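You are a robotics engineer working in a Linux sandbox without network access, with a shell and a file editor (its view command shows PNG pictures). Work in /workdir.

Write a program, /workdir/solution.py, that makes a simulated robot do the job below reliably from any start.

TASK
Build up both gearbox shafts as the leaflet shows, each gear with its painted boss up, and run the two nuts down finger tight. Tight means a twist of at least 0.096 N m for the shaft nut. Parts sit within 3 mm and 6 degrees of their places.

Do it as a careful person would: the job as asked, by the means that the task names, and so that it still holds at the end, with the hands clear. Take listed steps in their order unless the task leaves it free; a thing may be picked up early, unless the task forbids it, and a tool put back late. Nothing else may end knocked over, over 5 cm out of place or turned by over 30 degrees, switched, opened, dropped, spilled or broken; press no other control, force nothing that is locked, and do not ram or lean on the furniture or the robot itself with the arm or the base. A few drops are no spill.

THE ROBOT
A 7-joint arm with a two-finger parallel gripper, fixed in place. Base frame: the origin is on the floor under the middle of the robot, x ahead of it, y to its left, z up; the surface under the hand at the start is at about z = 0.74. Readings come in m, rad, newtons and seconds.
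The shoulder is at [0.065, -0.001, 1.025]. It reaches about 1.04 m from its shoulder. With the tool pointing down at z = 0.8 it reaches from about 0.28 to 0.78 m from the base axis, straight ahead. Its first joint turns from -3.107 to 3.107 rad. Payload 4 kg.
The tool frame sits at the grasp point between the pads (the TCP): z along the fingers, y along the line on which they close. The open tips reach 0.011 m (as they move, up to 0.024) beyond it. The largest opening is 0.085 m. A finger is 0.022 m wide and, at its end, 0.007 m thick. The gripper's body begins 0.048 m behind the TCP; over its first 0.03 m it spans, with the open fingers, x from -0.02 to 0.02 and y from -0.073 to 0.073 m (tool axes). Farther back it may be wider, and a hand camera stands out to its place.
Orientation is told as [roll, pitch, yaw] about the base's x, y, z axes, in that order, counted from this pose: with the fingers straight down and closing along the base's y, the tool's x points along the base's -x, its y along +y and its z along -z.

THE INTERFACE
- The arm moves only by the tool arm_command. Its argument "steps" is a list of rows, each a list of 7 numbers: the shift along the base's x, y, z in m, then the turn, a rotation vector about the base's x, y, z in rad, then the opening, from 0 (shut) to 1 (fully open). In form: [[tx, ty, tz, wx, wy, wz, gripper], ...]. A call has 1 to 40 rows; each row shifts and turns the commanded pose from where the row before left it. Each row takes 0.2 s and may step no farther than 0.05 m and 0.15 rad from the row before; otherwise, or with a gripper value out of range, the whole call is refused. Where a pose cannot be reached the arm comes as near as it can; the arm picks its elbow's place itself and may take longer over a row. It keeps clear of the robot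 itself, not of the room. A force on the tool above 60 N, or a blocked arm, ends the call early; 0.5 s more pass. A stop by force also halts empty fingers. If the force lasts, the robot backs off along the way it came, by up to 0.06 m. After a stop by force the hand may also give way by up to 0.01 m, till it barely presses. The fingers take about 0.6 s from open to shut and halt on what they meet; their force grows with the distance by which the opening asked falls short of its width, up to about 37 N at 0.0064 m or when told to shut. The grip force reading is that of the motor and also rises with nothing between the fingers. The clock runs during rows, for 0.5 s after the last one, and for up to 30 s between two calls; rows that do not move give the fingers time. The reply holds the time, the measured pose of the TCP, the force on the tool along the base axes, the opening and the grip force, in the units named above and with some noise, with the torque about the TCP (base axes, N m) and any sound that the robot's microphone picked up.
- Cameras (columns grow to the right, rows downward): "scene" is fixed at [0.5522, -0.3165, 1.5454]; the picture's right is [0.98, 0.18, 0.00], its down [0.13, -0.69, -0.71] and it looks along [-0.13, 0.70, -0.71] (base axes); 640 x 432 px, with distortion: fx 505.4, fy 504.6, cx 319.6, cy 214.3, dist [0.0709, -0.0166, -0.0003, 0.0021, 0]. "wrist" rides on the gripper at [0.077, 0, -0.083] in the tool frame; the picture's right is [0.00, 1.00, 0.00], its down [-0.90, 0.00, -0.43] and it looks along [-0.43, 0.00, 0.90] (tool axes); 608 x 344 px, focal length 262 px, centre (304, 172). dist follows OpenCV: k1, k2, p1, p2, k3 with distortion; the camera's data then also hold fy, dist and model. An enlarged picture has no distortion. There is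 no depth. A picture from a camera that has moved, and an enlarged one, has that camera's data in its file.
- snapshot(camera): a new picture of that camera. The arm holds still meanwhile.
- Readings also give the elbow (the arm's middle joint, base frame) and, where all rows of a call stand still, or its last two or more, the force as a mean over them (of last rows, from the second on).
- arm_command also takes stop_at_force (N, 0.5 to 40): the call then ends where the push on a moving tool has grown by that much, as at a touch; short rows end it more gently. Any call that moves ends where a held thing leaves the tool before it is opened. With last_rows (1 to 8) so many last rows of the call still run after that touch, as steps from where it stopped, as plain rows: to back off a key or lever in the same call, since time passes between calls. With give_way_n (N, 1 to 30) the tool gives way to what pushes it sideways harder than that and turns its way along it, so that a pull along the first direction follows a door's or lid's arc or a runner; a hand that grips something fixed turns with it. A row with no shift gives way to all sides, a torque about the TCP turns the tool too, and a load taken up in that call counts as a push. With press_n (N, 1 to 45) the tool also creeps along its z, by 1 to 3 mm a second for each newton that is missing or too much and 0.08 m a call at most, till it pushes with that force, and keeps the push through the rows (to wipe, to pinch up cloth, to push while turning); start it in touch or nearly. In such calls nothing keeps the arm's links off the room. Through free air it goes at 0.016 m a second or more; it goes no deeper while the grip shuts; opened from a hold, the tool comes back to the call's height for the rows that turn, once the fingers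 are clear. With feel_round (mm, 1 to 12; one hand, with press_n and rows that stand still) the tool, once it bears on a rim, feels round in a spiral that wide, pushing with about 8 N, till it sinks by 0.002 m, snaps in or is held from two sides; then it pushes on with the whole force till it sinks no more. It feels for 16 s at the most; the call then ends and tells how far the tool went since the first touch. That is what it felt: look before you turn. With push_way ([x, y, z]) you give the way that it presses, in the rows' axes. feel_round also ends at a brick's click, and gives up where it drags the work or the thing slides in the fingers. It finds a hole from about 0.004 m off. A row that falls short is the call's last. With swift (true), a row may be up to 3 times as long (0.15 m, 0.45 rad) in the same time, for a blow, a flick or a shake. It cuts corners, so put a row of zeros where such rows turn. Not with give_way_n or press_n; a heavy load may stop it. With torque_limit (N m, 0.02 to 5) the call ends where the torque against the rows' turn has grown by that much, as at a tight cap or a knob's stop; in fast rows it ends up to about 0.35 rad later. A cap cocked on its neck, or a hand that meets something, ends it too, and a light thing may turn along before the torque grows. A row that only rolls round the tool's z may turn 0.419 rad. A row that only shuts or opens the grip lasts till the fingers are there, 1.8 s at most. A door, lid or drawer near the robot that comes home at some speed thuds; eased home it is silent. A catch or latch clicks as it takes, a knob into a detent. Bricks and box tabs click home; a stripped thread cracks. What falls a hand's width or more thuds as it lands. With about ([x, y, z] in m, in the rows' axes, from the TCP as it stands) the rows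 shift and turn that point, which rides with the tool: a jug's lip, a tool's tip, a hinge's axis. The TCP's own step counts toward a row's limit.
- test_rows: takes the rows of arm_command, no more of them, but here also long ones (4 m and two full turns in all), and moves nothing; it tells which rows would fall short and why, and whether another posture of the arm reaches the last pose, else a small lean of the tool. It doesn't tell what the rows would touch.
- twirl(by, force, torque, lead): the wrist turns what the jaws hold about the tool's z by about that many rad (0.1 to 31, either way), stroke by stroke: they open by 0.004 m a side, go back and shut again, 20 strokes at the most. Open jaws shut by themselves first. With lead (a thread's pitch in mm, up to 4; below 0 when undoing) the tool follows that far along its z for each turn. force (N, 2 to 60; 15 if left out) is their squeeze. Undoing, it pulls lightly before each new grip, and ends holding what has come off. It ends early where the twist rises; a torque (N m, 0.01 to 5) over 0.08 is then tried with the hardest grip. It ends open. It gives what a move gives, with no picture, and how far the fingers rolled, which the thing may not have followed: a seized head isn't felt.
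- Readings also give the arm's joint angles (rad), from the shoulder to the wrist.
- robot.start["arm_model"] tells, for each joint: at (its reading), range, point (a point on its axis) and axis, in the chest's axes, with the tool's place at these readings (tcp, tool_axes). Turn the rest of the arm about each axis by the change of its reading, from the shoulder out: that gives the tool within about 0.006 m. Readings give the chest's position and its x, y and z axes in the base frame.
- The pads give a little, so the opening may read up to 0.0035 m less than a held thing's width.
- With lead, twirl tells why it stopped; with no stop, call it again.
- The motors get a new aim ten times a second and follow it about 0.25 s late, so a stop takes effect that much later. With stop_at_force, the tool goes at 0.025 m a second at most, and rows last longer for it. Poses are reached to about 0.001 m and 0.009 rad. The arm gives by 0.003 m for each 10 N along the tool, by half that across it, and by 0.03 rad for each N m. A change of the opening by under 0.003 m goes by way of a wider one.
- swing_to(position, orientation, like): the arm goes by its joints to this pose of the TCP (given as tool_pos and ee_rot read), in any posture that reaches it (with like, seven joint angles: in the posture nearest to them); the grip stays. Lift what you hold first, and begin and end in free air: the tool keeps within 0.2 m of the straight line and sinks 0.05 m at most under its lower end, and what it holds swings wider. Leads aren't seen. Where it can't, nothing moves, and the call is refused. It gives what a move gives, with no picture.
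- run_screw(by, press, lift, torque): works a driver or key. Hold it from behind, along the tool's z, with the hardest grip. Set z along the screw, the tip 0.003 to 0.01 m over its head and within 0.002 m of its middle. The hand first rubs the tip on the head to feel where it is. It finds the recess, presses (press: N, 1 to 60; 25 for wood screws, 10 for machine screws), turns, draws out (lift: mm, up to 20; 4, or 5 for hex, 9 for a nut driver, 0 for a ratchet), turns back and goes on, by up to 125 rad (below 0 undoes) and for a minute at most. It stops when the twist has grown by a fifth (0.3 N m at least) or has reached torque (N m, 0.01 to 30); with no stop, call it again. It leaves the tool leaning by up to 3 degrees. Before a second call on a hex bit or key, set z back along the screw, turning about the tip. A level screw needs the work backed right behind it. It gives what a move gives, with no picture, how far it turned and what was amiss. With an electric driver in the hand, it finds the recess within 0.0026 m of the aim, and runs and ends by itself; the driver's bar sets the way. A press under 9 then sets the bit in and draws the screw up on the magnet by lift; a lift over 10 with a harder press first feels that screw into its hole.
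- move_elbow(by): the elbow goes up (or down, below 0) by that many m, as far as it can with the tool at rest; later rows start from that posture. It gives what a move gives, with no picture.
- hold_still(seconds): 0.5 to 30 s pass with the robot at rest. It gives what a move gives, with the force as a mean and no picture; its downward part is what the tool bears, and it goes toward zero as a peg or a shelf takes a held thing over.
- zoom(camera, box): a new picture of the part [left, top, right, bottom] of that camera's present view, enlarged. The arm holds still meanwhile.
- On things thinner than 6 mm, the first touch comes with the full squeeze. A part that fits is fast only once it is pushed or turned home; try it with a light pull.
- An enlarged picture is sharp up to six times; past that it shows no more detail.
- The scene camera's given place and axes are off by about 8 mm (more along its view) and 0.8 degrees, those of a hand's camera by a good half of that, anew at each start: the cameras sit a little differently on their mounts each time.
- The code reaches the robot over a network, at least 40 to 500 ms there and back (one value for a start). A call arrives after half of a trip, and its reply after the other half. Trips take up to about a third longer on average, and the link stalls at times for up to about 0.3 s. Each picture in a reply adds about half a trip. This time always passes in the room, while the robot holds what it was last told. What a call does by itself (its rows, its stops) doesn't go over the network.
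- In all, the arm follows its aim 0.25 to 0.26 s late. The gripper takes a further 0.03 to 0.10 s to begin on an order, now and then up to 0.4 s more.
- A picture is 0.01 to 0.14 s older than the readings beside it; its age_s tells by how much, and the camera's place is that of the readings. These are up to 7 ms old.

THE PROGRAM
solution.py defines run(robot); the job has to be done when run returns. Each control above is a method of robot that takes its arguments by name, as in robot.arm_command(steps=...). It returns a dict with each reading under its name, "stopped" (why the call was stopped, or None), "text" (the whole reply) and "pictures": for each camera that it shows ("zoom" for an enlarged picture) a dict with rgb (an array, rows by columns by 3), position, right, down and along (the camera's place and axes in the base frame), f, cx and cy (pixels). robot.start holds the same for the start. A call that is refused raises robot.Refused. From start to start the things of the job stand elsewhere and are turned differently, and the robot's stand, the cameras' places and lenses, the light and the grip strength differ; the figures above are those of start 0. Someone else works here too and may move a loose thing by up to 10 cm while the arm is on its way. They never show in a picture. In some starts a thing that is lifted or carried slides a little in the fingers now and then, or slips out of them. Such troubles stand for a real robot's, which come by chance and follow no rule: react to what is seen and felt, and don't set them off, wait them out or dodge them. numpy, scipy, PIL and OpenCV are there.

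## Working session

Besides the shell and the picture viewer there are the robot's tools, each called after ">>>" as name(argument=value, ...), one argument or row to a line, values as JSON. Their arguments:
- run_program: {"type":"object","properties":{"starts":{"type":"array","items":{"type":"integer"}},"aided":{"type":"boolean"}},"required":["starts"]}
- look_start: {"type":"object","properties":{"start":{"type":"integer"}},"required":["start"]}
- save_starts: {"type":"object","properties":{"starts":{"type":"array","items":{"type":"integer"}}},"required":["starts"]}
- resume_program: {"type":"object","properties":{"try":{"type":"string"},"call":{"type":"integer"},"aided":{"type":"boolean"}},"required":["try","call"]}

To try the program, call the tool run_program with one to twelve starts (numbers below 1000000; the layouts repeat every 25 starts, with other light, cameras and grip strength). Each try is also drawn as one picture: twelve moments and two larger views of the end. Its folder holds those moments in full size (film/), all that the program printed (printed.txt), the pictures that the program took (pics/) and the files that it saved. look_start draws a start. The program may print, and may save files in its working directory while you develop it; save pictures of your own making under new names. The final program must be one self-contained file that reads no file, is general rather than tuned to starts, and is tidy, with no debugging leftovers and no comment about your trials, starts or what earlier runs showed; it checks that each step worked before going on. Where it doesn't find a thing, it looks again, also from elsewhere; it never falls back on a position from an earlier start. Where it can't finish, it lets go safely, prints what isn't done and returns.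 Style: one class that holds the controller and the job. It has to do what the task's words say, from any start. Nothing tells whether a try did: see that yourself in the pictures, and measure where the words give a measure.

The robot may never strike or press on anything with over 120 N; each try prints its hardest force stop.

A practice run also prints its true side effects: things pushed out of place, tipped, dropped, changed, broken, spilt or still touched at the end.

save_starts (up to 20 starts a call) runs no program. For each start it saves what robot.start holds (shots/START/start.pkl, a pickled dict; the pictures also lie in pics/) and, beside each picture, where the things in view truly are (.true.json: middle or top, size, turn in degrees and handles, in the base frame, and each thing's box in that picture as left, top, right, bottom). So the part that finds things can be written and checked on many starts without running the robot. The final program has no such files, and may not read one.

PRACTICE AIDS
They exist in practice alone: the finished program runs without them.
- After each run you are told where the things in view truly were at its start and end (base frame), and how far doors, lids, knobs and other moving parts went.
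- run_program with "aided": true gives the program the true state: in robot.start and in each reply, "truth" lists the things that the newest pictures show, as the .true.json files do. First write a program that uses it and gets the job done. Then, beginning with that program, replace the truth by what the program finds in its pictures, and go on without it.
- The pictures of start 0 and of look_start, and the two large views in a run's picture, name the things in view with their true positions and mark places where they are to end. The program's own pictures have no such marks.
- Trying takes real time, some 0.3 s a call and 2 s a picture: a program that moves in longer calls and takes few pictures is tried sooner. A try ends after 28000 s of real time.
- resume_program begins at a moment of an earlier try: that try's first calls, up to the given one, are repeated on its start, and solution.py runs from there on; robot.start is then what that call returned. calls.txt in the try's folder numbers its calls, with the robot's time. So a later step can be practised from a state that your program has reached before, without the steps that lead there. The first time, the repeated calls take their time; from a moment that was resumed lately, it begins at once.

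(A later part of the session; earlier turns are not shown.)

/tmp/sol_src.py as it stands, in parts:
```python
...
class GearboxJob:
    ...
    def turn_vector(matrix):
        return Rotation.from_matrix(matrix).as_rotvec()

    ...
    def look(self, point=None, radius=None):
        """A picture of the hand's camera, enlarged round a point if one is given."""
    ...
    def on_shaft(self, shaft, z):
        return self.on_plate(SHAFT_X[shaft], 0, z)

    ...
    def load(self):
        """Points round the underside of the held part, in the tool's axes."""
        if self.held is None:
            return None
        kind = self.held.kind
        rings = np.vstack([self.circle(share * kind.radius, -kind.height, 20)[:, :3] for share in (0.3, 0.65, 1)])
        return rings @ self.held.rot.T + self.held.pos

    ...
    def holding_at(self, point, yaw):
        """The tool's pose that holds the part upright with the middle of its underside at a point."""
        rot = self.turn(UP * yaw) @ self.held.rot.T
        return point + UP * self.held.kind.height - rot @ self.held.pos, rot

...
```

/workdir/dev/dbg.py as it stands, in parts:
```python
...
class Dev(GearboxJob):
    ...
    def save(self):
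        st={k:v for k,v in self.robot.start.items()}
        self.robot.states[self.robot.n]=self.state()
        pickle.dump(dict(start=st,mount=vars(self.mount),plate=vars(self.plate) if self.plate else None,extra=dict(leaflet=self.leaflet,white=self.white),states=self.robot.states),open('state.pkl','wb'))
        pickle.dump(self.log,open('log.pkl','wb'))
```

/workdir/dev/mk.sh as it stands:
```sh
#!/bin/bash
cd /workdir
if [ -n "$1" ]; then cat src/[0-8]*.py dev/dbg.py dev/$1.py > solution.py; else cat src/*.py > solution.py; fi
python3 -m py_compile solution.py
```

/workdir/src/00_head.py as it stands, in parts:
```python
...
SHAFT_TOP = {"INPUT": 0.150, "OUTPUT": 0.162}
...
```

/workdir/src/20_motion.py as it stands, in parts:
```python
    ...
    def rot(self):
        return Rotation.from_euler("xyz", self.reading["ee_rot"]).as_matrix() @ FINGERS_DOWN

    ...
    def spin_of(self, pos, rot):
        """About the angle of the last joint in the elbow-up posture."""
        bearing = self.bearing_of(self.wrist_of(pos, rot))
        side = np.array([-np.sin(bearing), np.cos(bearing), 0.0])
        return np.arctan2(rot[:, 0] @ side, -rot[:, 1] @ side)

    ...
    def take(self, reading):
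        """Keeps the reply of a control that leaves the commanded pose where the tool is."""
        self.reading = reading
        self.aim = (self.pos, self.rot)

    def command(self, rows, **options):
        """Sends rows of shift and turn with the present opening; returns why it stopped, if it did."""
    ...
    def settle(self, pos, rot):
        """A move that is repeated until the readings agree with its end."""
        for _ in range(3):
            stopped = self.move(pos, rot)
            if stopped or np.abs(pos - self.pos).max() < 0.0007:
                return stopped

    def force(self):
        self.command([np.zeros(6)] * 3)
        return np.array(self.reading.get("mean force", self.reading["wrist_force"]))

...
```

>>> run_program(
  starts=[3],
  aided=true,
)

```text
start 3: the program ran to its end; ended at 697 s after 509 calls; force stops 0; side effects: gs nut1 is still touched; picture: runs/011_start3/film.png
truly, at the start (base frame, m): red marked gear middle [0.462, -0.028, 0.752], turned 45.0 degrees; black spacer sleeve middle [0.69, 0.227, 0.748], turned -21.0 degrees; yellow marked gear middle [0.615, 0.229, 0.751], turned -112.0 degrees; blue marked gear middle [0.453, 0.242, 0.751], turned -177.0 degrees; sealed bearing middle [0.559, 0.309, 0.746], turned 179.0 degrees; orange marked gear middle [0.663, -0.242, 0.752], turned -98.0 degrees; black spacer sleeve middle [0.483, 0.125, 0.748], turned -6.0 degrees; green marked gear middle [0.764, -0.308, 0.752], turned 86.0 degrees; bronze thrust ring middle [0.709, -0.411, 0.745], turned 130.0 degrees; purple marked gear middle [0.474, -0.414, 0.751], turned 169.0 degrees; sealed bearing middle [0.546, -0.236, 0.746], turned -154.0 degrees; shaft nut middle [0.381, 0.153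, 0.747], turned -12.0 degrees; shaft nut middle [0.717, -0.093, 0.747], turned 152.0 degrees
truly, at the end (base frame, m): red marked gear middle [0.615, 0.025, 0.788], turned 30.0 degrees; yellow marked gear middle [0.615, 0.025, 0.827], turned -125.0 degrees; blue marked gear middle [0.615, 0.025, 0.849], turned 151.0 degrees; sealed bearing middle [0.615, -0.108, 0.878], turned 150.0 degrees; orange marked gear middle [0.615, -0.107, 0.788], turned -87.0 degrees; black spacer sleeve middle [0.615, 0.025, 0.808], turned -1.0 degrees; green marked gear middle [0.615, -0.107, 0.828], turned 91.0 degrees; bronze thrust ring middle [0.615, -0.107, 0.845], turned 160.0 degrees; purple marked gear middle [0.615, -0.107, 0.861], turned -148.0 degrees; sealed bearing middle [0.615, 0.025, 0.866], turned -125.0 degrees; shaft nut middle [0.381, 0.153, 0.747], turned -12.0 degrees; shaft nut middle [0.616, 0.024, 0.9], turned 90.0 degrees; leaflet middle [0.889, 0.128, 0.873], turned -86.0 degrees
 0. 0.] 0.95
   down False 0.1 [ -0.1   0.3 100.7] [ 0.5 -0.1 -0.2] [-0.01, -0.02, 0.04] [-0.2 -0.  30.1]
pick blue gear [3.665 0.    0.056] [ 0.0003 -0.0006  0.0005] 0.042 34.5 [-0.15, 0.14, 0.19] [-0.     -0.      0.0148]
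  held (0.02, 0.3) [ 0.01 -0.08  0.75] [ 0.4 -0.6 -0.9] 0.98
  held (0.0003, 0.005) [-0.51 -0.3   0.04] [-0.   0.  -1.3] 0.99
   down False 0.098 [-0.6 -0.1 98.2] [-1.5  2.1  0.1] [0.02, 0.02, -0.03] [ -0.   0. -30.]
    probe 0
[[-1.3 -1.3 -1.3 -1.  -1.  -0.7 -0.5 -0.5 -0.5 -0.5 -0.5 -0.5]
 [ 1.5  1.8  2.  -0.6 -0.6  0.2 -0.5 -0.3 -4.4 -4.  -3.6 -3.4]]
    probe 1
[[-0.2 -0.2 -0.2 -0.2 -0.2 -0.2 -0.1 -0.1  0.3  0.3  0.3  0.3]
 [ 1.4  1.4  1.8  2.   2.3  1.   0.1  0.7 -2.1 -2.  -1.9 -0.7]]
  held (0.02, 0.3) [0.25 0.15 0.32] [ 0.1 -0.1  1.9] 0.87
  held (0.0003, 0.005) [0.07 0.06 0.05] [-0.   0.   1.7] 0.86
pick purple gear [2.356 0.    0.056] [0.0006 0.0006 0.0008] 0.0418 34.8 [-0.52, -0.17, 0.08] [0.     0.     0.0151]
  held (0.02, 0.3) [-0.13  0.1   0.84] [-0.4 -0.4 -2.4] 0.97
  held (0.0003, 0.005) [-0.65  0.44  0.09] [ 0.   0.  -2.1] 0.97
   down False 0.10999999999999999 [ -1.    0.  110.4] [-3.1 -0.8  0.9] [-0.01, 0.03, -0.04] [ 0.2 -0.  29.8]
pick bearing [2.618 0.    0.056] [ 0.0009 -0.0001 -0.0009] 0.0422 33.4 [-0.05, -0.01, 0.19] [-0.0009  0.      0.0115]
  held (0.02, 0.3) [-0.37  0.21 -0.32] [ 0.4  0.8 -0. ] 0.98
  held (0.0003, 0.005) [-0.07  0.05  0.1 ] [ 0.1  0.1 -0. ] 0.99
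   down False 0.12 [  0.1  -0.3 120.3] [-0.3 -0.2  3.2] [0.0, 0.02, -0.03] [ 0.  -0.1 29.9]
    probe 0
[[-0.4 -0.3 -0.3 -0.3 -0.2 -0.   0.3  0.4  0.4  0.4  0.5  0.5]
 [ 2.5  0.9  2.2  2.4  1.1 -0.7  0.2 -3.5 -3.1 -1.6 -1.7 -0.1]]
    probe 1
[[-0.6 -0.6 -0.5 -0.5 -0.5 -0.3 -0.3  0.4  0.5  0.5  0.5  0.6]
 [ 1.1  1.6  0.8  2.2  2.7 -0.9  0.4 -1.3  0.2  0.2 -0.8 -1.9]]
  held (0.02, 0.3) [-0.26  0.15 -0.36] [0.6 0.9 0. ] 0.85
  held (0.0003, 0.005) [ 0.08 -0.04  0.07] [0.1 0.1 0. ] 0.88
pick bearing [3.665 0.    0.056] [ 0.0006 -0.0002  0.0002] 0.042 35.2 [-0.16, 0.16, 0.05] [-0.0005 -0.      0.0126]
  held (0.02, 0.3) [-0.3  -0.19  0.12] [-0.2  0.7  0. ] 0.98
  held (0.0003, 0.005) [-0.22 -0.14  0.25] [-0.1  0.2  0. ] 0.98
   down False 0.132 [ -0.3  -0.1 132.3] [-0.   0.8  0.6] [0.03, -0.03, 0.01] [ -0.1   0.  -29.8]
pick nut [4.151 0.    0.038] [ 0.0012 -0.0014 -0.0016] 0.0238 34.9 [-0.25, 0.01, 0.15] [ 0.0005 -0.      0.0127]
  held (0.02, 0.3) [ 0.   -0.41  0.22] [-0.2 -0.   0.5] 1.0
  held (0.0003, 0.005) [ 0.   -0.53  0.07] [-0.  -0.   0.5] 1.0
```

```bash
cd /workdir && head -52 runs/011_start3/printed.txt; grep -n SETB runs/011_start3/printed.txt; sed 's/.*T\[[^]]*\] g[0-9.]* [0-9.]* //' runs/011_start3/trace.txt | grep -v "^pic\|^$" | sed 's/[0-9]\+/N/g' | sort | uniq -c; grep -n "give_way" runs/011_start3/trace.txt | cut -c1-330 | head -4; tail -3 runs/011_start3/trace.txt | cut -c1-300
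```

```text
pick red gear [3.142 0.    0.044] [0.0005 0.0009 0.0001] 0.0289 32.2 [-0.03, 0.01, 0.6] [-0.0005  0.      0.0159]
  held (0.02, 0.3) [-0.34 -0.15  0.97] [ 0.2  0.3 15.7] 0.98
  held (0.0003, 0.005) [-1.18 -0.37  0.1 ] [ 0.   0.  19.3] 0.98
   down True 0.06400000000000003 [  0.8  -0.3 115.1] [ 0.9 -0.   0.1] [0.01, -0.02, 0.0] [  0.    0.  -30.3]
    probe 0
[[-0.5 -0.5 -0.4 -0.3 -0.   0.5  0.5  0.5  0.9  0.9  1.5  1.5]
 [ 1.8  2.4  1.8  0.9  0.3  0.5  0.5  0.8  0.1  0.4 -0.8 -0.8]]
    probe 1
[[-1.2 -1.1 -0.7 -0.7 -0.7 -0.7  0.3  0.4  0.7  1.   1.2  1.2]
 [ 0.2  0.2 -0.   0.   0.1  0.2 -1.2  0.   0.2 -1.1 -1.4 -1.3]]
  held (0.02, 0.3) [ 0.02 -0.04 -0.1 ] [ -0.6  -2.2 -12.3] 0.74
  held (0.0003, 0.005) [-0.19  0.07 -0.04] [  0.   -0.1 -10.5] 0.69
pick orange gear [2.88  0.    0.056] [ 0.0003  0.0008 -0.0006] 0.0415 33.7 [-0.47, -0.32, 0.01] [-0.0001  0.      0.0117]
  held (0.02, 0.3) [ 0.06 -0.01 -1.8 ] [ 0.3 -0.3 -0. ] 0.88
  held (0.0003, 0.005) [ 1.23 -0.41 -0.11] [-0.  0. -0.] 0.82
   down False 0.08000000000000004 [ 0.2  0.  78.7] [-0.  -0.1 -0.3] [0.01, 0.0, -0.01] [ 0.2 -0.2  0. ]
pick sleeve [3.403 0.    0.042] [-0.0011 -0.0004  0.0019] 0.0276 31.4 [-0.03, 0.11, -0.03] [ 0.0011 -0.      0.0159]
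  held (0.02, 0.3) [-0.84 -0.25 -0.76] [-0.4  0.9  0. ] 0.96
  held (0.0003, 0.005) [-0.3  -0.12 -0.01] [-0.  0.  0.] 0.97
   down False 0.07200000000000001 [-0.5 -0.6 68.8] [-0.4 -0.1  0.3] [0.01, 0.0, 0.01] [-0.  0.  0.]
    probe 0
[[-0.8 -0.8 -0.8 -0.7 -0.7 -0.6 -0.  -0.  -0.  -0.   0.   0.1]
 [ 2.   3.5  2.8  0.5  2.  -0.4 -1.1 -2.8 -2.5 -2.5 -0.3 -2.6]]
    probe 1
[[-0.9 -0.9 -0.8 -0.8 -0.8  0.2  0.3  0.4  0.4  0.4  0.4  0.5]
 [ 2.   2.2  2.9  0.5  0.7 -0.  -2.4 -3.7 -3.2 -2.3 -1.1 -2.3]]
  held (0.02, 0.3) [-0.99 -0.2  -1.21] [-1.   2.7 -0. ] 0.66
  held (0.0003, 0.005) [ 0.06  0.06 -0.  ] [-0.  0.  0.] 0.68
pick sleeve [3.403 0.    0.042] [-0.0002  0.0008  0.0001] 0.0277 31.9 [-0.25, -0.25, 0.44] [-0.0001  0.      0.0141]
SETBACK a move ended early: stopped in row 1: the held thing left the tool; the commanded pose is now the measured one
pick sleeve [3.403 0.    0.042] [ 0.0003  0.001  -0.0002] 0.0277 30.9 [-0.31, -0.02, -0.11] [-0.0006  0.      0.0138]
  held (0.02, 0.3) [-0.39 -0.12 -0.65] [-0.1  1.  -0. ] 0.89
  held (0.0003, 0.005) [0.1  0.02 0.01] [-0.  0. -0.] 0.89
   down False 0.08600000000000002 [-0.3  0.4 87.1] [0.2 0.1 0.1] [0.02, -0.02, 0.01] [  0.1   0.  -29.9]
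pick yellow gear [3.403 0.    0.052] [-0.0009 -0.0003  0.    ] 0.0376 33.7 [0.09, 0.01, -0.24] [ 0.001  -0.      0.0149]
SETBACK a move ended early: stopped in row 8: the held thing left the tool; the commanded pose is now the measured one
pick yellow gear [3.403 0.    0.052] [-0.0001 -0.0004 -0.0009] 0.0376 33.2 [0.0, 0.35, 0.32] [ 0.0002 -0.      0.014 ]
  held (0.02, 0.3) [-0.99 -0.24 -0.3 ] [-0.1  0.1 -0. ] 0.98
  held (0.0003, 0.005) [-0.81 -0.2  -0.06] [-0. -0.  0.] 0.96
   down False 0.076 [-0.8 -0.5 76.2] [-0.7  0.1  3.4] [0.02, -0.01, 0.0] [ 0.  -0.1  0.3]
pick green gear [2.618 0.2   0.056] [-0.0003  0.0005  0.0005] 0.0419 37.3 [-0.34, 0.09, 0.41] [-0.0018  0.      0.0145]
  held (0.02, 0.3) [ 0.05 -0.14  0.9 ] [-0.4 -0.2 -1.4] 0.98
  held (0.0003, 0.005) [-0.1   0.11  0.29] [ 0.   0.  -1.4] 1.0
   down False 0.078 [-0.3  0.3 76.9] [-0.2  0.1 -0.5] [0.02, 0.01, 0.01] [-0.  -0.1 29.9]
pick thrust ring [2.618 0.2   0.054] [-0.0001  0.0001  0.001 ] 0.0391 31.3 [0.14, 0.47, 0.2] [-0.0028  0.      0.0172]
  held (0.02, 0.3) [-1.36  0.72 -2.51] [1.2 1.8 0. ] 0.84
  held (0.0003, 0.005) [-0.05 -0.04  0.02] [0. 0. 0.] 0.95
   down False 0.1 [ -0.1   0.3 100.7] [ 0.5 -0.1 -0.2] [-0.01, -0.02, 0.04] [-0.2 -0.  30.1]
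pick blue gear [3.665 0.    0.056] [ 0.0003 -0.0006  0.0005] 0.042 34.5 [-0.15, 0.14, 0.19] [-0.     -0.      0.0148]
  held (0.02, 0.3) [ 0.01 -0.08  0.75] [ 0.4 -0.6 -0.9] 0.98
  held (0.0003, 0.005) [-0.51 -0.3   0.04] [-0.   0.  -1.3] 0.99
   down False 0.098 [-0.6 -0.1 98.2] [-1.5  2.1  0.1] [0.02, 0.02, -0.03] [ -0.   0. -30.]
30:SETBACK a move ended early: stopped in row 1: the held thing left the tool; the commanded pose is now the measured one
36:SETBACK a move ended early: stopped in row 8: the held thing left the tool; the commanded pose is now the measured one
      9 N t=None [bearing] zoom {'camera': 'wrist', 'box': [N, N, N, N]} -> None None FNone TNone gNone None pic N
      5 N t=None [blue gear] zoom {'camera': 'wrist', 'box': [N, N, N, N]} -> None None FNone TNone gNone None pic N
     12 N t=None [cal] zoom {'camera': 'wrist', 'box': [N, N, N, N]} -> None None FNone TNone gNone None pic N
      1 N t=None [find] snapshot {'camera': 'wrist'} -> None None FNone TNone gNone None pic N
      4 N t=None [green gear] zoom {'camera': 'wrist', 'box': [N, N, N, N]} -> None None FNone TNone gNone None pic N
      1 N t=None [leaf] snapshot {'camera': 'wrist'} -> None None FNone TNone gNone None pic N
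      3 N t=None [nut] zoom {'camera': 'wrist', 'box': [N, N, N, N]} -> None None FNone TNone gNone None pic N
      4 N t=None [orange gear] zoom {'camera': 'wrist', 'box': [N, N, N, N]} -> None None FNone TNone gNone None pic N
      4 N t=None [purple gear] zoom {'camera': 'wrist', 'box': [N, N, N, N]} -> None None FNone TNone gNone None pic N
      5 N t=None [red gear] zoom {'camera': 'wrist', 'box': [N, N, N, N]} -> None None FNone TNone gNone None pic N
      6 N t=None [scan] zoom {'camera': 'wrist', 'box': [N, N, N, N]} -> None None FNone TNone gNone None pic N
     12 N t=None [sleeve] zoom {'camera': 'wrist', 'box': [N, N, N, N]} -> None None FNone TNone gNone None pic N
      4 N t=None [thrust ring] zoom {'camera': 'wrist', 'box': [N, N, N, N]} -> None None FNone TNone gNone None pic N
      7 N t=None [yellow gear] zoom {'camera': 'wrist', 'box': [N, N, N, N]} -> None None FNone TNone gNone None pic N
      1 heard: thud / stopped in row N: the held thing left the tool; the commanded pose is now the measured one
      1 stopped in row N: the force on the tool changed by as much as was asked; the commanded pose now lies on the row's line, as far along as the tool got
      1 stopped in row N: the held thing left the tool; the commanded pose is now the measured one
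129:129 t=206.6 [orange gear] arm_command {'stop_at_force': 15, 'give_way_n': 2, 'rows': 22, 'sum': [0.0, 0.0, -85.0, 0.0, 0.0, 0.0], 'g': np.float64(0.0324)} -> [0.614, -0.1067, 0.8544] [-0.009, 0.002, 2.88] F[0.6, -1.3, -3.8] T[-0.01, 0.03, 0.02] g0.0409 38.9 
231:231 t=335.1 [sleeve] arm_command {'stop_at_force': 15, 'give_way_n': 2, 'rows': 20, 'sum': [0.0, 0.0, -79.0, 0.0, 0.0, 0.0], 'g': np.float64(0.018)} -> [0.6151, -0.1068, 0.8568] [-0.002, 0.002, 2.885] F[0.0, -0.7, 0.0] T[-0.01, -0.01, -0.01] g0.0277 31.1 
264:264 t=385.1 [yellow gear] arm_command {'stop_at_force': 15, 'give_way_n': 2, 'rows': 20, 'sum': [0.0, 0.0, -77.0, 0.0, 0.0, 0.0], 'g': np.float64(0.0284)} -> [0.6146, 0.0247, 0.8522] [0.005, 0.004, -2.873] F[-1.4, -0.4, 1.6] T[0.0, -0.01, -0.02] g0.0376 32.9 
285:285 t=417.7 [green gear] arm_command {'stop_at_force': 15, 'give_way_n': 2, 'rows': 22, 'sum': [0.0, 0.0, -87.0, 0.0, 0.0, 0.0], 'g': np.float64(0.0324)} -> [0.6139, -0.1063, 0.8551] [0.003, 0.199, 2.691] F[-0.1, 0.3, -3.0] T[0.02, -0.03, -0.01] g0.0419 36.9 
507 t=694.5 [nut] arm_command {'rows': 2, 'sum': [0.43, 0.32, 0.15, 0.0, -0.0, -0.0], 'g': np.float64(0.014)} -> [0.6136, 0.0242, 0.9191] [0.003, 0.0, 3.133] F[0.8, -0.2, -0.2] T[-0.03, 0.03, -0.02] g0.0238 35.1 
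508 t=695.5 [nut] arm_command {'rows': 2, 'sum': [0.43, 0.28, 0.15, 0.0, -0.0, -0.0], 'g': np.float64(0.014)} -> [0.6145, 0.0245, 0.9192] [0.003, 0.0, 3.133] F[0.7, 1.2, 0.0] T[-0.02, -0.02, -0.02] g0.0238 35.4 
509 t=696.6 [nut] arm_command {'rows': 3, 'sum': [0.0, 0.0, 0.0, 0.0, 0.0, 0.0], 'g': np.float64(0.014)} -> [0.6146, 0.0245, 0.9195] [0.003, 0.0, 3.133] F[-0.08, -0.02, -0.54] T[-0.02, 0.04, 0.01] g0.0238 34.5 
```

```bash
cd /workdir && grep -B3 "left the tool" runs/011_start3/trace.txt | cut -c1-260; python3 - <<'E'
import pickle
L=pickle.load(open('/workdir/runs/011_start3/log.pkl','rb'))
for i,l in enumerate(L):
    if l['tag'] in('sleeve','yellow gear'): print(i,l['call'],l['tag'],[(t['centre'],t['tilt'],t['yaw']) for t in l['truth'] or [] if l['tag'].split()[0] in t['name']])
E
```

```text
209 t=299.9 [sleeve] arm_command {'stop_at_force': 4, 'rows': 2, 'sum': [-0.18, 0.04, -21.77, -0.0, 0.0, 0.0], 'g': np.float64(0.042)} -> [0.6897, 0.2271, 0.7696] [0.0, 0.0, -2.881] F[0.7, -0.6, 0.6] T[-0.05, -0.02, 0.01] g0.0424 0.0 
210 t=301.3 [sleeve] arm_command {'rows': 3, 'sum': [0.0, 0.0, 0.0, 0.0, 0.0, 0.0], 'g': np.float64(0.018)} -> [0.6898, 0.2271, 0.77] [0.0, 0.002, -2.881] F[-0.25, -0.25, 0.44] T[0.0, 0.0, 0.03] g0.0277 31.9 
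211 t=303.1 [sleeve] arm_command {'rows': 6, 'sum': [0.1, -0.27, 50.09, -0.0, 0.0, 0.0], 'g': np.float64(0.018)} -> [0.6901, 0.2248, 0.8216] [0.0, 0.002, -2.881] F[-0.5, 0.1, 0.1] T[0.01, 0.01, -0.01] g0.0183 0.1 
212 t=304.1 [sleeve] arm_command {'rows': 8, 'sum': [0.08, -0.99, 119.42, 0.0, -0.0, -0.0], 'g': np.float64(0.018)} -> [0.6897, 0.225, 0.8203] [0.0, 0.0, -2.881] F[0.0, -0.8, 0.1] T[-0.02, 0.01, -0.02] g0.0183 0.0 stopped in row 1: the held thing left the tool
--
242 t=350.1 [yellow gear] arm_command {'stop_at_force': 4, 'rows': 2, 'sum': [0.14, -0.17, -21.97, 0.0, 0.0, -0.0], 'g': np.float64(0.0524)} -> [0.6138, 0.2288, 0.7767] [0.002, 0.0, -2.878] F[1.2, 0.4, -0.2] T[0.03, 0.02, 0.0] g0.0522 0.1 
243 t=351.4 [yellow gear] arm_command {'rows': 3, 'sum': [0.0, 0.0, 0.0, 0.0, 0.0, 0.0], 'g': np.float64(0.0284)} -> [0.6138, 0.2287, 0.7768] [0.002, 0.0, -2.878] F[0.09, 0.01, -0.24] T[0.01, -0.02, -0.02] g0.0376 33.7 
244 t=353.2 [yellow gear] arm_command {'rows': 6, 'sum': [0.32, 0.07, 50.03, 0.0, 0.0, -0.0], 'g': np.float64(0.0284)} -> [0.6142, 0.23, 0.8271] [0.002, 0.002, -2.878] F[0.1, -0.4, -2.5] T[-0.03, 0.0, 0.0] g0.0376 33.4 
245 t=355.9 [yellow gear] arm_command {'rows': 8, 'sum': [-0.33, 0.64, 113.0, -0.0, -0.0, 0.0], 'g': np.float64(0.0284)} -> [0.614, 0.2297, 0.9418] [0.002, 0.0, -2.878] F[-0.5, 0.0, -0.3] T[0.01, 0.01, 0.02] g0.0283 0.1 heard: thud / stopped in row 8: the held
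29 135 sleeve [([0.69, 0.227, 0.748], 0, -21.0), ([0.483, 0.125, 0.748], 0, -6.0)]
30 137 sleeve [([0.69, 0.227, 0.748], 0, -21.0), ([0.483, 0.125, 0.748], 0, -6.0)]
31 146 sleeve [([0.69, 0.227, 0.748], 0, -21.0), ([0.617, 0.025, 0.918], 0, -6.0)]
32 200 sleeve [([0.69, 0.227, 0.748], 0, -21.0), ([0.615, 0.025, 0.818], 0, -6.0)]
33 203 sleeve [([0.69, 0.227, 0.748], 0, -21.0), ([0.615, 0.025, 0.808], 0, -2.0)]
34 205 sleeve [([0.69, 0.227, 0.748], 0, -21.0), ([0.615, 0.025, 0.808], 0, -2.0)]
35 207 sleeve [([0.69, 0.227, 0.748], 0, -21.0), ([0.615, 0.025, 0.808], 0, -2.0)]
36 214 sleeve [([0.691, 0.225, 0.748], 0, -37.0), ([0.615, 0.025, 0.808], 0, -2.0)]
37 216 sleeve [([0.691, 0.225, 0.748], 0, -37.0), ([0.615, 0.025, 0.808], 0, -2.0)]
38 218 sleeve [([0.691, 0.225, 0.748], 0, -37.0), ([0.615, 0.025, 0.808], 0, -2.0)]
39 227 sleeve [([0.615, -0.107, 0.928], 0, -66.0), ([0.615, 0.025, 0.808], 0, -2.0)]
40 235 sleeve [([0.615, -0.107, 0.808], 0, -60.0), ([0.615, 0.025, 0.808], 0, -2.0)]
41 237 yellow gear [([0.615, 0.229, 0.751], 0, -112.0)]
42 239 yellow gear [([0.615, 0.229, 0.751], 0, -112.0)]
43 247 yellow gear [([0.618, 0.219, 0.751], 0, -127.0)]
44 249 yellow gear [([0.618, 0.219, 0.751], 0, -127.0)]
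45 251 yellow gear [([0.618, 0.219, 0.751], 0, -127.0)]
46 260 yellow gear [([0.618, 0.023, 0.92], 0, -127.0)]
47 268 yellow gear [([0.615, 0.025, 0.827], 0, -125.0)]
```

```bash
cd /workdir && cat > dev/e10.py <<'E'
def run(robot):
    j=Dev(robot,'011_start3',509)
    try:
        shaft='INPUT'; top=SHAFT_TOP[shaft]; K=j.held.kind
        def rep(s):
            f=j.force()
            print(s,((j.pos+j.rot@j.held.pos-j.on_shaft(shaft,K.height))*1000).round(1),'spin',round(j.spin_of(j.pos,j.rot),2),f,j.reading['wrist_torque'],j.reading['finger_gap'])
        def tw(**k):
            j.take(j.robot.twirl(**k)); print('   ',[l for l in j.reading['text'].splitlines()[11:]],{a:b for a,b in j.reading.items() if a not in('text','truth','pictures','joint angles','elbow','chest axes','chest position')})
        yaw=j.turn_vector(j.rot@j.held.rot)[2]+2.2-j.spin_of(j.pos,j.rot)
        j.settle(*j.holding_at(j.on_shaft(shaft,top+0.003),yaw)); rep('above')
        st=j.command([np.r_[0,0,-0.001,0,0,0]]*8,stop_at_force=4); print(st); rep('touch')
        for i in range(6):
            st=j.command([np.r_[0,0,0,0,0,-0.15]]*5,press_n=5,torque_limit=0.15); rep(f'turn {st}')
        st=j.command([np.r_[0,0,0.0005,0,0,0]]*6,stop_at_force=5); print(st); rep('pull')
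        j.command([np.r_[0,0,-0.0005,0,0,0]]); rep('back')
        j.look(j.on_shaft(shaft,top),0.025)
        for i in range(3):
            tw(by=25,lead=1.75,torque=0.2); j.gap=j.reading['finger_gap']; rep('twirl')
            j.look(j.on_shaft(shaft,top),0.025)
            print([t for t in j.robot.truth if 'nut' in t['name']])
    finally:
        j.save()
E
dev/mk.sh e10
```

```text
(no output)
```

>>> resume_program(
  try="011_start3",
  call=509,
  aided=true,
)

```text
start 3: the program ran to its end; ended at 897 s after 30 calls; force stops 0; side effects: none; picture: runs/012_start3/film.png
truly, at the start (base frame, m): red marked gear middle [0.462, -0.028, 0.752], turned 45.0 degrees; black spacer sleeve middle [0.69, 0.227, 0.748], turned -21.0 degrees; yellow marked gear middle [0.615, 0.229, 0.751], turned -112.0 degrees; blue marked gear middle [0.453, 0.242, 0.751], turned -177.0 degrees; sealed bearing middle [0.559, 0.309, 0.746], turned 179.0 degrees; orange marked gear middle [0.663, -0.242, 0.752], turned -98.0 degrees; black spacer sleeve middle [0.483, 0.125, 0.748], turned -6.0 degrees; green marked gear middle [0.764, -0.308, 0.752], turned 86.0 degrees; bronze thrust ring middle [0.709, -0.411, 0.745], turned 130.0 degrees; purple marked gear middle [0.474, -0.414, 0.751], turned 169.0 degrees; sealed bearing middle [0.546, -0.236, 0.746], turned -154.0 degrees; shaft nut middle [0.381, 0.153, 0.747], turned -12.0 degrees; shaft nut middle [0.717, -0.093, 0.747], turned 152.0 degrees
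truly, at the end (base frame, m): red marked gear middle [0.615, 0.025, 0.788], turned 30.0 degrees; yellow marked gear middle [0.615, 0.025, 0.827], turned -125.0 degrees; blue marked gear middle [0.615, 0.025, 0.849], turned 151.0 degrees; sealed bearing middle [0.615, -0.108, 0.878], turned 150.0 degrees; orange marked gear middle [0.615, -0.107, 0.788], turned -87.0 degrees; black spacer sleeve middle [0.615, 0.025, 0.808], turned -1.0 degrees; green marked gear middle [0.615, -0.107, 0.828], turned 91.0 degrees; bronze thrust ring middle [0.615, -0.107, 0.845], turned 160.0 degrees; purple marked gear middle [0.615, -0.107, 0.861], turned -148.0 degrees; sealed bearing middle [0.615, 0.025, 0.866], turned -125.0 degrees; shaft nut middle [0.381, 0.153, 0.747], turned -12.0 degrees; shaft nut middle [0.615, 0.025, 0.881], turned -150.0 degrees; leaflet middle [0.889, 0.128, 0.873], turned -86.0 degrees
.7   1.  141.8] spin -2.3 [-0.26  0.56 -0.26] [0.02, 0.0, 0.0] 0.024
    ['chest axes: [[1.0, 0.0, 0.0], [0.0, 1.0, 0.0], [0.0, 0.0, 1.0]]', 'fingers rolled: 16.755', 'strokes: 6'] {'stopped': None, 'clock': 800.5, 'tool_pos': [0.6149, 0.0247, 0.9053], 'ee_rot': [0.011, -0.007, -0.161], 'wrist_force': [-0.5, 0.0, 0.2], 'mean force': [-0.07, 0.02, -0.11], 'wrist_torque': [0.0, -0.01, 0.0], 'finger_gap': 0.0362, 'finger_force': 0.0, 'fingers rolled': 16.755, 'strokes': 6}
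twirl [  0.2  -0.2 138.8] spin 2.94 [-0.03  0.02 -0.03] [-0.03, -0.03, 0.02] 0.0362
[{'name': 'shaft nut', 'centre': [0.381, 0.153, 0.747], 'size': [0.024, 0.028, 0.014], 'yaw': -12.0, 'tilt': 0, 'foot_top_z': [0.74, 0.754]}, {'name': 'shaft nut', 'centre': [0.615, 0.025, 0.885], 'size': [0.024, 0.028, 0.014], 'yaw': 81.0, 'tilt': 0, 'foot_top_z': [0.878, 0.892]}]
    ['chest axes: [[1.0, 0.0, 0.0], [0.0, 1.0, 0.0], [0.0, 0.0, 1.0]]', 'fingers rolled: 15.708', 'strokes: 6'] {'stopped': None, 'clock': 872.4, 'tool_pos': [0.6146, 0.0253, 0.9012], 'ee_rot': [-0.014, -0.009, -0.161], 'wrist_force': [0.0, 0.1, 0.5], 'mean force': [-0.23, 0.06, -0.35], 'wrist_torque': [0.0, 0.01, -0.03], 'finger_gap': 0.0374, 'finger_force': 0.2, 'fingers rolled': 15.708, 'strokes': 6}
twirl [ -0.1   0.1 134.7] spin 2.93 [ 0.04 -0.15  0.01] [-0.02, -0.01, -0.02] 0.0374
[{'name': 'shaft nut', 'centre': [0.381, 0.153, 0.747], 'size': [0.024, 0.028, 0.014], 'yaw': -12.0, 'tilt': 0, 'foot_top_z': [0.74, 0.754]}, {'name': 'shaft nut', 'centre': [0.615, 0.025, 0.881], 'size': [0.024, 0.028, 0.014], 'yaw': -99.0, 'tilt': 0, 'foot_top_z': [0.874, 0.888]}]
    ['chest axes: [[1.0, 0.0, 0.0], [0.0, 1.0, 0.0], [0.0, 0.0, 1.0]]', 'fingers rolled: 0.716', 'strokes: 2', 'stopped: the twist at the wrist rose to the torque asked for'] {'stopped': 'the twist at the wrist rose to the torque asked for', 'clock': 896.0, 'tool_pos': [0.6149, 0.025, 0.901], 'ee_rot': [0.004, 0.011, 3.126], 'wrist_force': [0.5, 0.6, -0.3], 'mean force': [-0.1, 0.13, 0.15], 'wrist_torque': [0.02, 0.05, 0.0], 'finger_gap': 0.0374, 'finger_force': 0.0, 'fingers rolled': 0.716, 'strokes': 2}
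twirl [  0.2  -0.  134.5] spin -0.06 [ 0.11 -0.02 -0.04] [-0.01, -0.01, -0.01] 0.0374
[{'name': 'shaft nut', 'centre': [0.381, 0.153, 0.747], 'size': [0.024, 0.028, 0.014], 'yaw': -12.0, 'tilt': 0, 'foot_top_z': [0.74, 0.754]}, {'name': 'shaft nut', 'centre': [0.615, 0.025, 0.881], 'size': [0.024, 0.028, 0.014], 'yaw': -150.0, 'tilt': 0, 'foot_top_z': [0.874, 0.888]}]
```

```bash
cd /workdir; ls; ls src dev runs; wc -l src/*; cat src/00_head.py src/10_geom.py src/20_motion.py
```

```text
__pycache__
dev
pics
runs
shots
solution.py
src
start0
dev:
ba0.py
ba1.py
ba2.py
base.py
dbg.py
e1.py
e10.py
e2.py
e3.py
e4.py
e5.py
e6.py
e7.py
e8.py
e9.py
geo.py
lay.py
leaf.py
m.png
m2.png
mk.sh
mont.py
off.py
showlog.py
t1.py
t2.py
t3.py
t4.py
vis0.py

runs:
002_start2
003_start2
004_start2
005_start0
005_start1
006_start1
007_start105
007_start111
007_start131
007_start27
007_start33
007_start53
007_start59
007_start7
007_start79
007_start85
008_start3
009_start3
010_start3
011_start3
012_start3

src:
00_head.py
10_geom.py
20_motion.py
30_camera.py
40_plate.py
45_leaflet.py
50_parts.py
60_room.py
70_pick.py
80_fit.py
   84 src/00_head.py
   37 src/10_geom.py
  116 src/20_motion.py
   87 src/30_camera.py
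  158 src/40_plate.py
   40 src/45_leaflet.py
  112 src/50_parts.py
  100 src/60_room.py
  106 src/70_pick.py
   49 src/80_fit.py
  889 total
"""Builds both gearbox shafts as the leaflet shows and runs the two nuts down finger tight."""

from types import SimpleNamespace as Record

import cv2
import numpy as np
from scipy.optimize import least_squares
from scipy.spatial.transform import Rotation

UP = np.array([0.0, 0.0, 1.0])
FINGERS_DOWN = np.diag([-1.0, 1.0, -1.0])
FULL_GAP = 0.085
TABLE_GUESS = 0.74

# The base plate in its own frame: x from INPUT to OUTPUT, y away from the lettering, z up from the table.
PLATE_HALF = (0.130, 0.045)
PLATE_TOP = 0.012
COLLAR_TOP = 0.036
SHAFT_X = {"INPUT": -0.066, "OUTPUT": 0.066}
SHAFT_TOP = {"INPUT": 0.150, "OUTPUT": 0.162}
TIP_RADIUS = 0.005

LEAFLET_SIZE = (0.421, 0.300)
LEAFLET_LEAN = 0.523
LEAFLET_FOOT = 0.005

# The parts. grip: the radius at which the fingers hold it; shoulder: the height of a gear's teeth;
# rims: the circles that show on its top; face: the band of that top whose colour tells it.
KINDS = {kind.name: kind for kind in (
    Record(name="red gear", height=0.024, radius=0.0205, grip=0.0152, shoulder=0.014, teeth=19, splined=True,
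           rims=(0.01236, 0.0150), face=(0.0130, 0.0144), hue=(-35, 12)),
    Record(name="orange gear", height=0.024, radius=0.0365, grip=0.0212, shoulder=0.012, teeth=35, splined=False,
           rims=(0.0110, 0.01455, 0.0210), face=(0.0155, 0.0200), hue=(10, 36)),
    Record(name="yellow gear", height=0.022, radius=0.0245, grip=0.0192, shoulder=0.012, teeth=23, splined=False,
           rims=(0.0110, 0.0190), face=(0.0135, 0.0182), hue=(36, 75)),
    Record(name="green gear", height=0.024, radius=0.0325, grip=0.0212, shoulder=0.012, teeth=31, splined=True,
           rims=(0.01455, 0.0210), face=(0.0155, 0.0200), hue=(100, 170)),
    Record(name="blue gear", height=0.022, radius=0.0295, grip=0.0212, shoulder=0.012, teeth=28, splined=True,
           rims=(0.01455, 0.0210), face=(0.0155, 0.0200), hue=(200, 245)),
    Record(name="purple gear", height=0.022, radius=0.0275, grip=0.0212, shoulder=0.012, teeth=26, splined=True,
           rims=(0.01455, 0.0210), face=(0.0155, 0.0200), hue=(245, 310)),
    Record(name="sleeve", height=0.016, radius=0.014, grip=0.014, shoulder=0.0, teeth=0, splined=False,
           rims=(0.0106, 0.0139), face=(0.0116, 0.0129), hue=None),
    Record(name="thrust ring", height=0.010, radius=0.020, grip=0.020, shoulder=0.0, teeth=0, splined=False,
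           rims=(0.0107, 0.0199), face=(0.0120, 0.0188), hue=(30, 110)),
    Record(name="bearing", height=0.013, radius=0.021, grip=0.021, shoulder=0.0, teeth=0, splined=False,
           rims=(0.0079, 0.0115, 0.0175, 0.0208), face=(0.0130, 0.0160), hue=None),
    Record(name="nut", height=0.014, radius=0.0139, grip=0.012, shoulder=0.0, teeth=0, splined=False,
           rims=(0.0065, 0.0126), face=(0.0080, 0.0110), hue=(30, 110)))}

# The leaflet's steps, in its order.
STEPS = (("red gear", "INPUT"), ("orange gear", "OUTPUT"), ("sleeve", "INPUT"), ("sleeve", "OUTPUT"),
         ("yellow gear", "INPUT"), ("green gear", "OUTPUT"), ("thrust ring", "OUTPUT"),
         ("blue gear", "INPUT"), ("purple gear", "OUTPUT"), ("bearing", "INPUT"), ("bearing", "OUTPUT"),
         ("nut", "INPUT"), ("nut", "OUTPUT"))


class Setback(Exception):
    """A step did not work out."""


class GearboxJob:
    """The controller of the arm, its vision and the assembly job."""

    def __init__(self, robot):
        self.robot = robot
        self.take(robot.start)
        self.gap = FULL_GAP
        self.table = TABLE_GUESS
        self.plate = self.leaflet = None
        self.white = np.ones(3)
        self.loose, self.held, self.shapes = [], None, {}
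        self.stacks = {shaft: [] for shaft in SHAFT_X}
        model, chest = robot.start["arm_model"], np.array(robot.start["chest position"])
        self.arm = Record(at=np.array(model["at"]), limits=np.array(model["range"]),
                          points=np.array(model["point"]) + chest, axes=self.unit(np.array(model["axis"])),
                          tcp=np.array(model["tcp"]) + chest, rot=np.array(model["tool_axes"]).T)
        picture = robot.start["pictures"]["wrist"]
        self.frame_size = picture["rgb"].shape[1::-1]
        self.lens = (picture["f"], picture["cx"], picture["cy"])
        axes = np.column_stack([picture[key] for key in ("right", "down", "along")])
        self.mount = Record(pos=self.rot.T @ (picture["position"] - self.pos),
                            rot=Rotation.from_matrix(self.rot.T @ axes).as_matrix())

    # ------------------------------------------------------------------ geometry

    @staticmethod
    def unit(v):
        return v / np.linalg.norm(v, axis=-1, keepdims=True)

    @staticmethod
    def wrap(angle, period=2 * np.pi):
        return (angle + period / 2) % period - period / 2

    @staticmethod
    def turn(vector):
        return Rotation.from_rotvec(vector).as_matrix()

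    @staticmethod
    def turn_vector(matrix):
        return Rotation.from_matrix(matrix).as_rotvec()

    @staticmethod
    def circle(radius, z, count=48, x=0.0, y=0.0):
        """An outline is an array of rows: a point and the tangent there."""
        a = np.arange(count) * 2 * np.pi / count
        return np.column_stack([x + radius * np.cos(a), y + radius * np.sin(a), np.full(count, z),
                                -np.sin(a), np.cos(a), np.zeros(count)])

    def polygon(self, corners, spacing):
        sides = []
        for a, b in zip(corners, np.roll(corners, -1, axis=0)):
            count = max(2, round(np.linalg.norm(b - a) / spacing))
            share = (np.arange(count)[:, None] + 1) / (count + 1)
            sides.append(np.hstack([a + share * (b - a), np.tile(self.unit(b - a), (count, 1))]))
        return np.vstack(sides)

    @staticmethod
    def placed(outline, pos, rot):
        return np.hstack([outline[:, :3] @ rot.T + pos, outline[:, 3:] @ rot.T])

    # ------------------------------------------------------------------ the arm

    @property
    def pos(self):
        return np.array(self.reading["tool_pos"])

    @property
    def rot(self):
        return Rotation.from_euler("xyz", self.reading["ee_rot"]).as_matrix() @ FINGERS_DOWN

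    def bearing_of(self, point):
        return np.arctan2(*(np.asarray(point)[:2] - self.arm.points[0, :2])[::-1])

    def hand(self, point, spin, lean=0.0):
        """Tool axes at a point: leaning away from the robot; at spin 0 the camera is on the far side."""
        return self.turn(UP * self.bearing_of(point)) @ self.turn([0, -lean, 0]) \
            @ self.turn(UP * (spin + np.pi)) @ FINGERS_DOWN

    def forward(self, joints):
        rot, shift, points, axes = np.eye(3), np.zeros(3), [], []
        for point, axis, step in zip(self.arm.points, self.arm.axes,
                                     self.turn(self.arm.axes * (joints - self.arm.at)[:, None])):
            points.append(rot @ point + shift)
            axes.append(rot @ axis)
            shift, rot = shift + rot @ (point - step @ point), rot @ step
        return rot @ self.arm.tcp + shift, rot @ self.arm.rot, np.array(points), np.array(axes)

    def wrist_of(self, pos, rot):
        return pos - rot[:, 2] * np.linalg.norm(self.arm.tcp - self.arm.points[5])

    def spin_of(self, pos, rot):
        """About the angle of the last joint in the elbow-up posture."""
        bearing = self.bearing_of(self.wrist_of(pos, rot))
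        side = np.array([-np.sin(bearing), np.cos(bearing), 0.0])
        return np.arctan2(rot[:, 0] @ side, -rot[:, 1] @ side)

    def posture(self, pos, rot):
        """Elbow-up joint angles for a pose of the tool."""
        joints = np.array([self.bearing_of(self.wrist_of(pos, rot)), 0.7, 0, 1.2, 0, 1.2, self.spin_of(pos, rot)])
        for _ in range(40):
            at, axes_at, points, axes = self.forward(joints)
            miss = np.r_[pos - at, 0.3 * self.turn_vector(rot @ axes_at.T)]
            if np.linalg.norm(miss) < 2e-4:
                break
            jacobian = np.vstack([np.cross(axes, at - points).T, 0.3 * axes.T]) * [1, 1, 0, 1, 1, 1, 1]
            step = jacobian.T @ np.linalg.solve(jacobian @ jacobian.T + 1e-4 * np.eye(6), miss)
            joints += step * min(1.0, 0.4 / np.abs(step).max())
        return joints

    def in_reach(self, pos, rot):
        stretch = np.linalg.norm(self.wrist_of(pos, rot) - self.arm.points[0] - [0, 0, 0.128])
        return 0.28 < stretch < 0.715 and abs(self.spin_of(pos, rot)) < 2.85

    def take(self, reading):
        """Keeps the reply of a control that leaves the commanded pose where the tool is."""
        self.reading = reading
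        self.aim = (self.pos, self.rot)

    def command(self, rows, **options):
        """Sends rows of shift and turn with the present opening; returns why it stopped, if it did."""
        opening = float(np.clip(self.gap / FULL_GAP, 0, 1))
        for first in range(0, len(rows), 40):
            steps = [[*map(float, row), opening] for row in rows[first:first + 40]]
            self.reading = self.robot.arm_command(steps=steps, **options)
            for step in steps:
                self.aim = (self.aim[0] + step[:3], self.turn(step[3:6]) @ self.aim[1])
            if self.reading["stopped"] or np.linalg.norm(self.aim[0] - self.pos) > 0.005 \
                    or {"give_way_n", "press_n"} & set(options):
                self.take(self.reading)
            if self.reading["stopped"]:
                break
        return self.reading["stopped"]

    def swing(self, pos, rot):
        self.take(self.robot.swing_to(
            position=[float(v) for v in pos], like=[float(v) for v in self.posture(pos, rot)],
            orientation=[float(v) for v in Rotation.from_matrix(rot @ FINGERS_DOWN).as_euler("xyz")]))

    def between(self, start, end, shares):
        """Poses on the way from one pose to another; the hand spins the way its last joint allows."""
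        (pos0, rot0), (pos1, rot1) = start, end
        spin0, spin1 = self.spin_of(pos0, rot0), self.spin_of(pos1, rot1)
        base0, base1 = rot0 @ self.turn(UP * spin0), rot1 @ self.turn(UP * spin1)
        change = self.turn_vector(base1 @ base0.T)
        return [(pos0 + s * (pos1 - pos0),
                 self.turn(s * change) @ base0 @ self.turn(-UP * (spin0 + s * (spin1 - spin0)))) for s in shares]

    def move(self, pos, rot=None, stride=0.035, **options):
        """A straight move that starts and ends softly."""
        start, end = self.aim, (np.asarray(pos), self.aim[1] if rot is None else rot)
        probe = self.between(start, end, (0.0, 0.01))
        angle = 100 * np.linalg.norm(self.turn_vector(probe[1][1] @ probe[0][1].T))
        count = int(np.ceil(max(np.linalg.norm(end[0] - start[0]) / stride, angle / 0.12, 1)))
        weights = np.r_[0.3, 0.7, np.ones(count - 1), 0.7, 0.3] if count > 1 else np.ones(1)
        poses = self.between(start, end, np.r_[0, np.cumsum(weights) / weights.sum()])
        rows = [np.r_[b[0] - a[0], self.turn_vector(b[1] @ a[1].T)] for a, b in zip(poses, poses[1:])]
        stopped = self.command(rows + [np.zeros(6)], **options)
        # The joints stick by a little, so one reading only partly tells where the arm is aimed.
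        self.aim = self.between(self.aim, (self.pos, self.rot), (0.35,))[0]
        return stopped

    def settle(self, pos, rot):
        """A move that is repeated until the readings agree with its end."""
        for _ in range(3):
            stopped = self.move(pos, rot)
            if stopped or np.abs(pos - self.pos).max() < 0.0007:
                return stopped

    def force(self):
        self.command([np.zeros(6)] * 3)
        return np.array(self.reading.get("mean force", self.reading["wrist_force"]))

    def set_gap(self, gap):
        self.gap = gap
        return self.command([np.zeros(6)] * 3)
```

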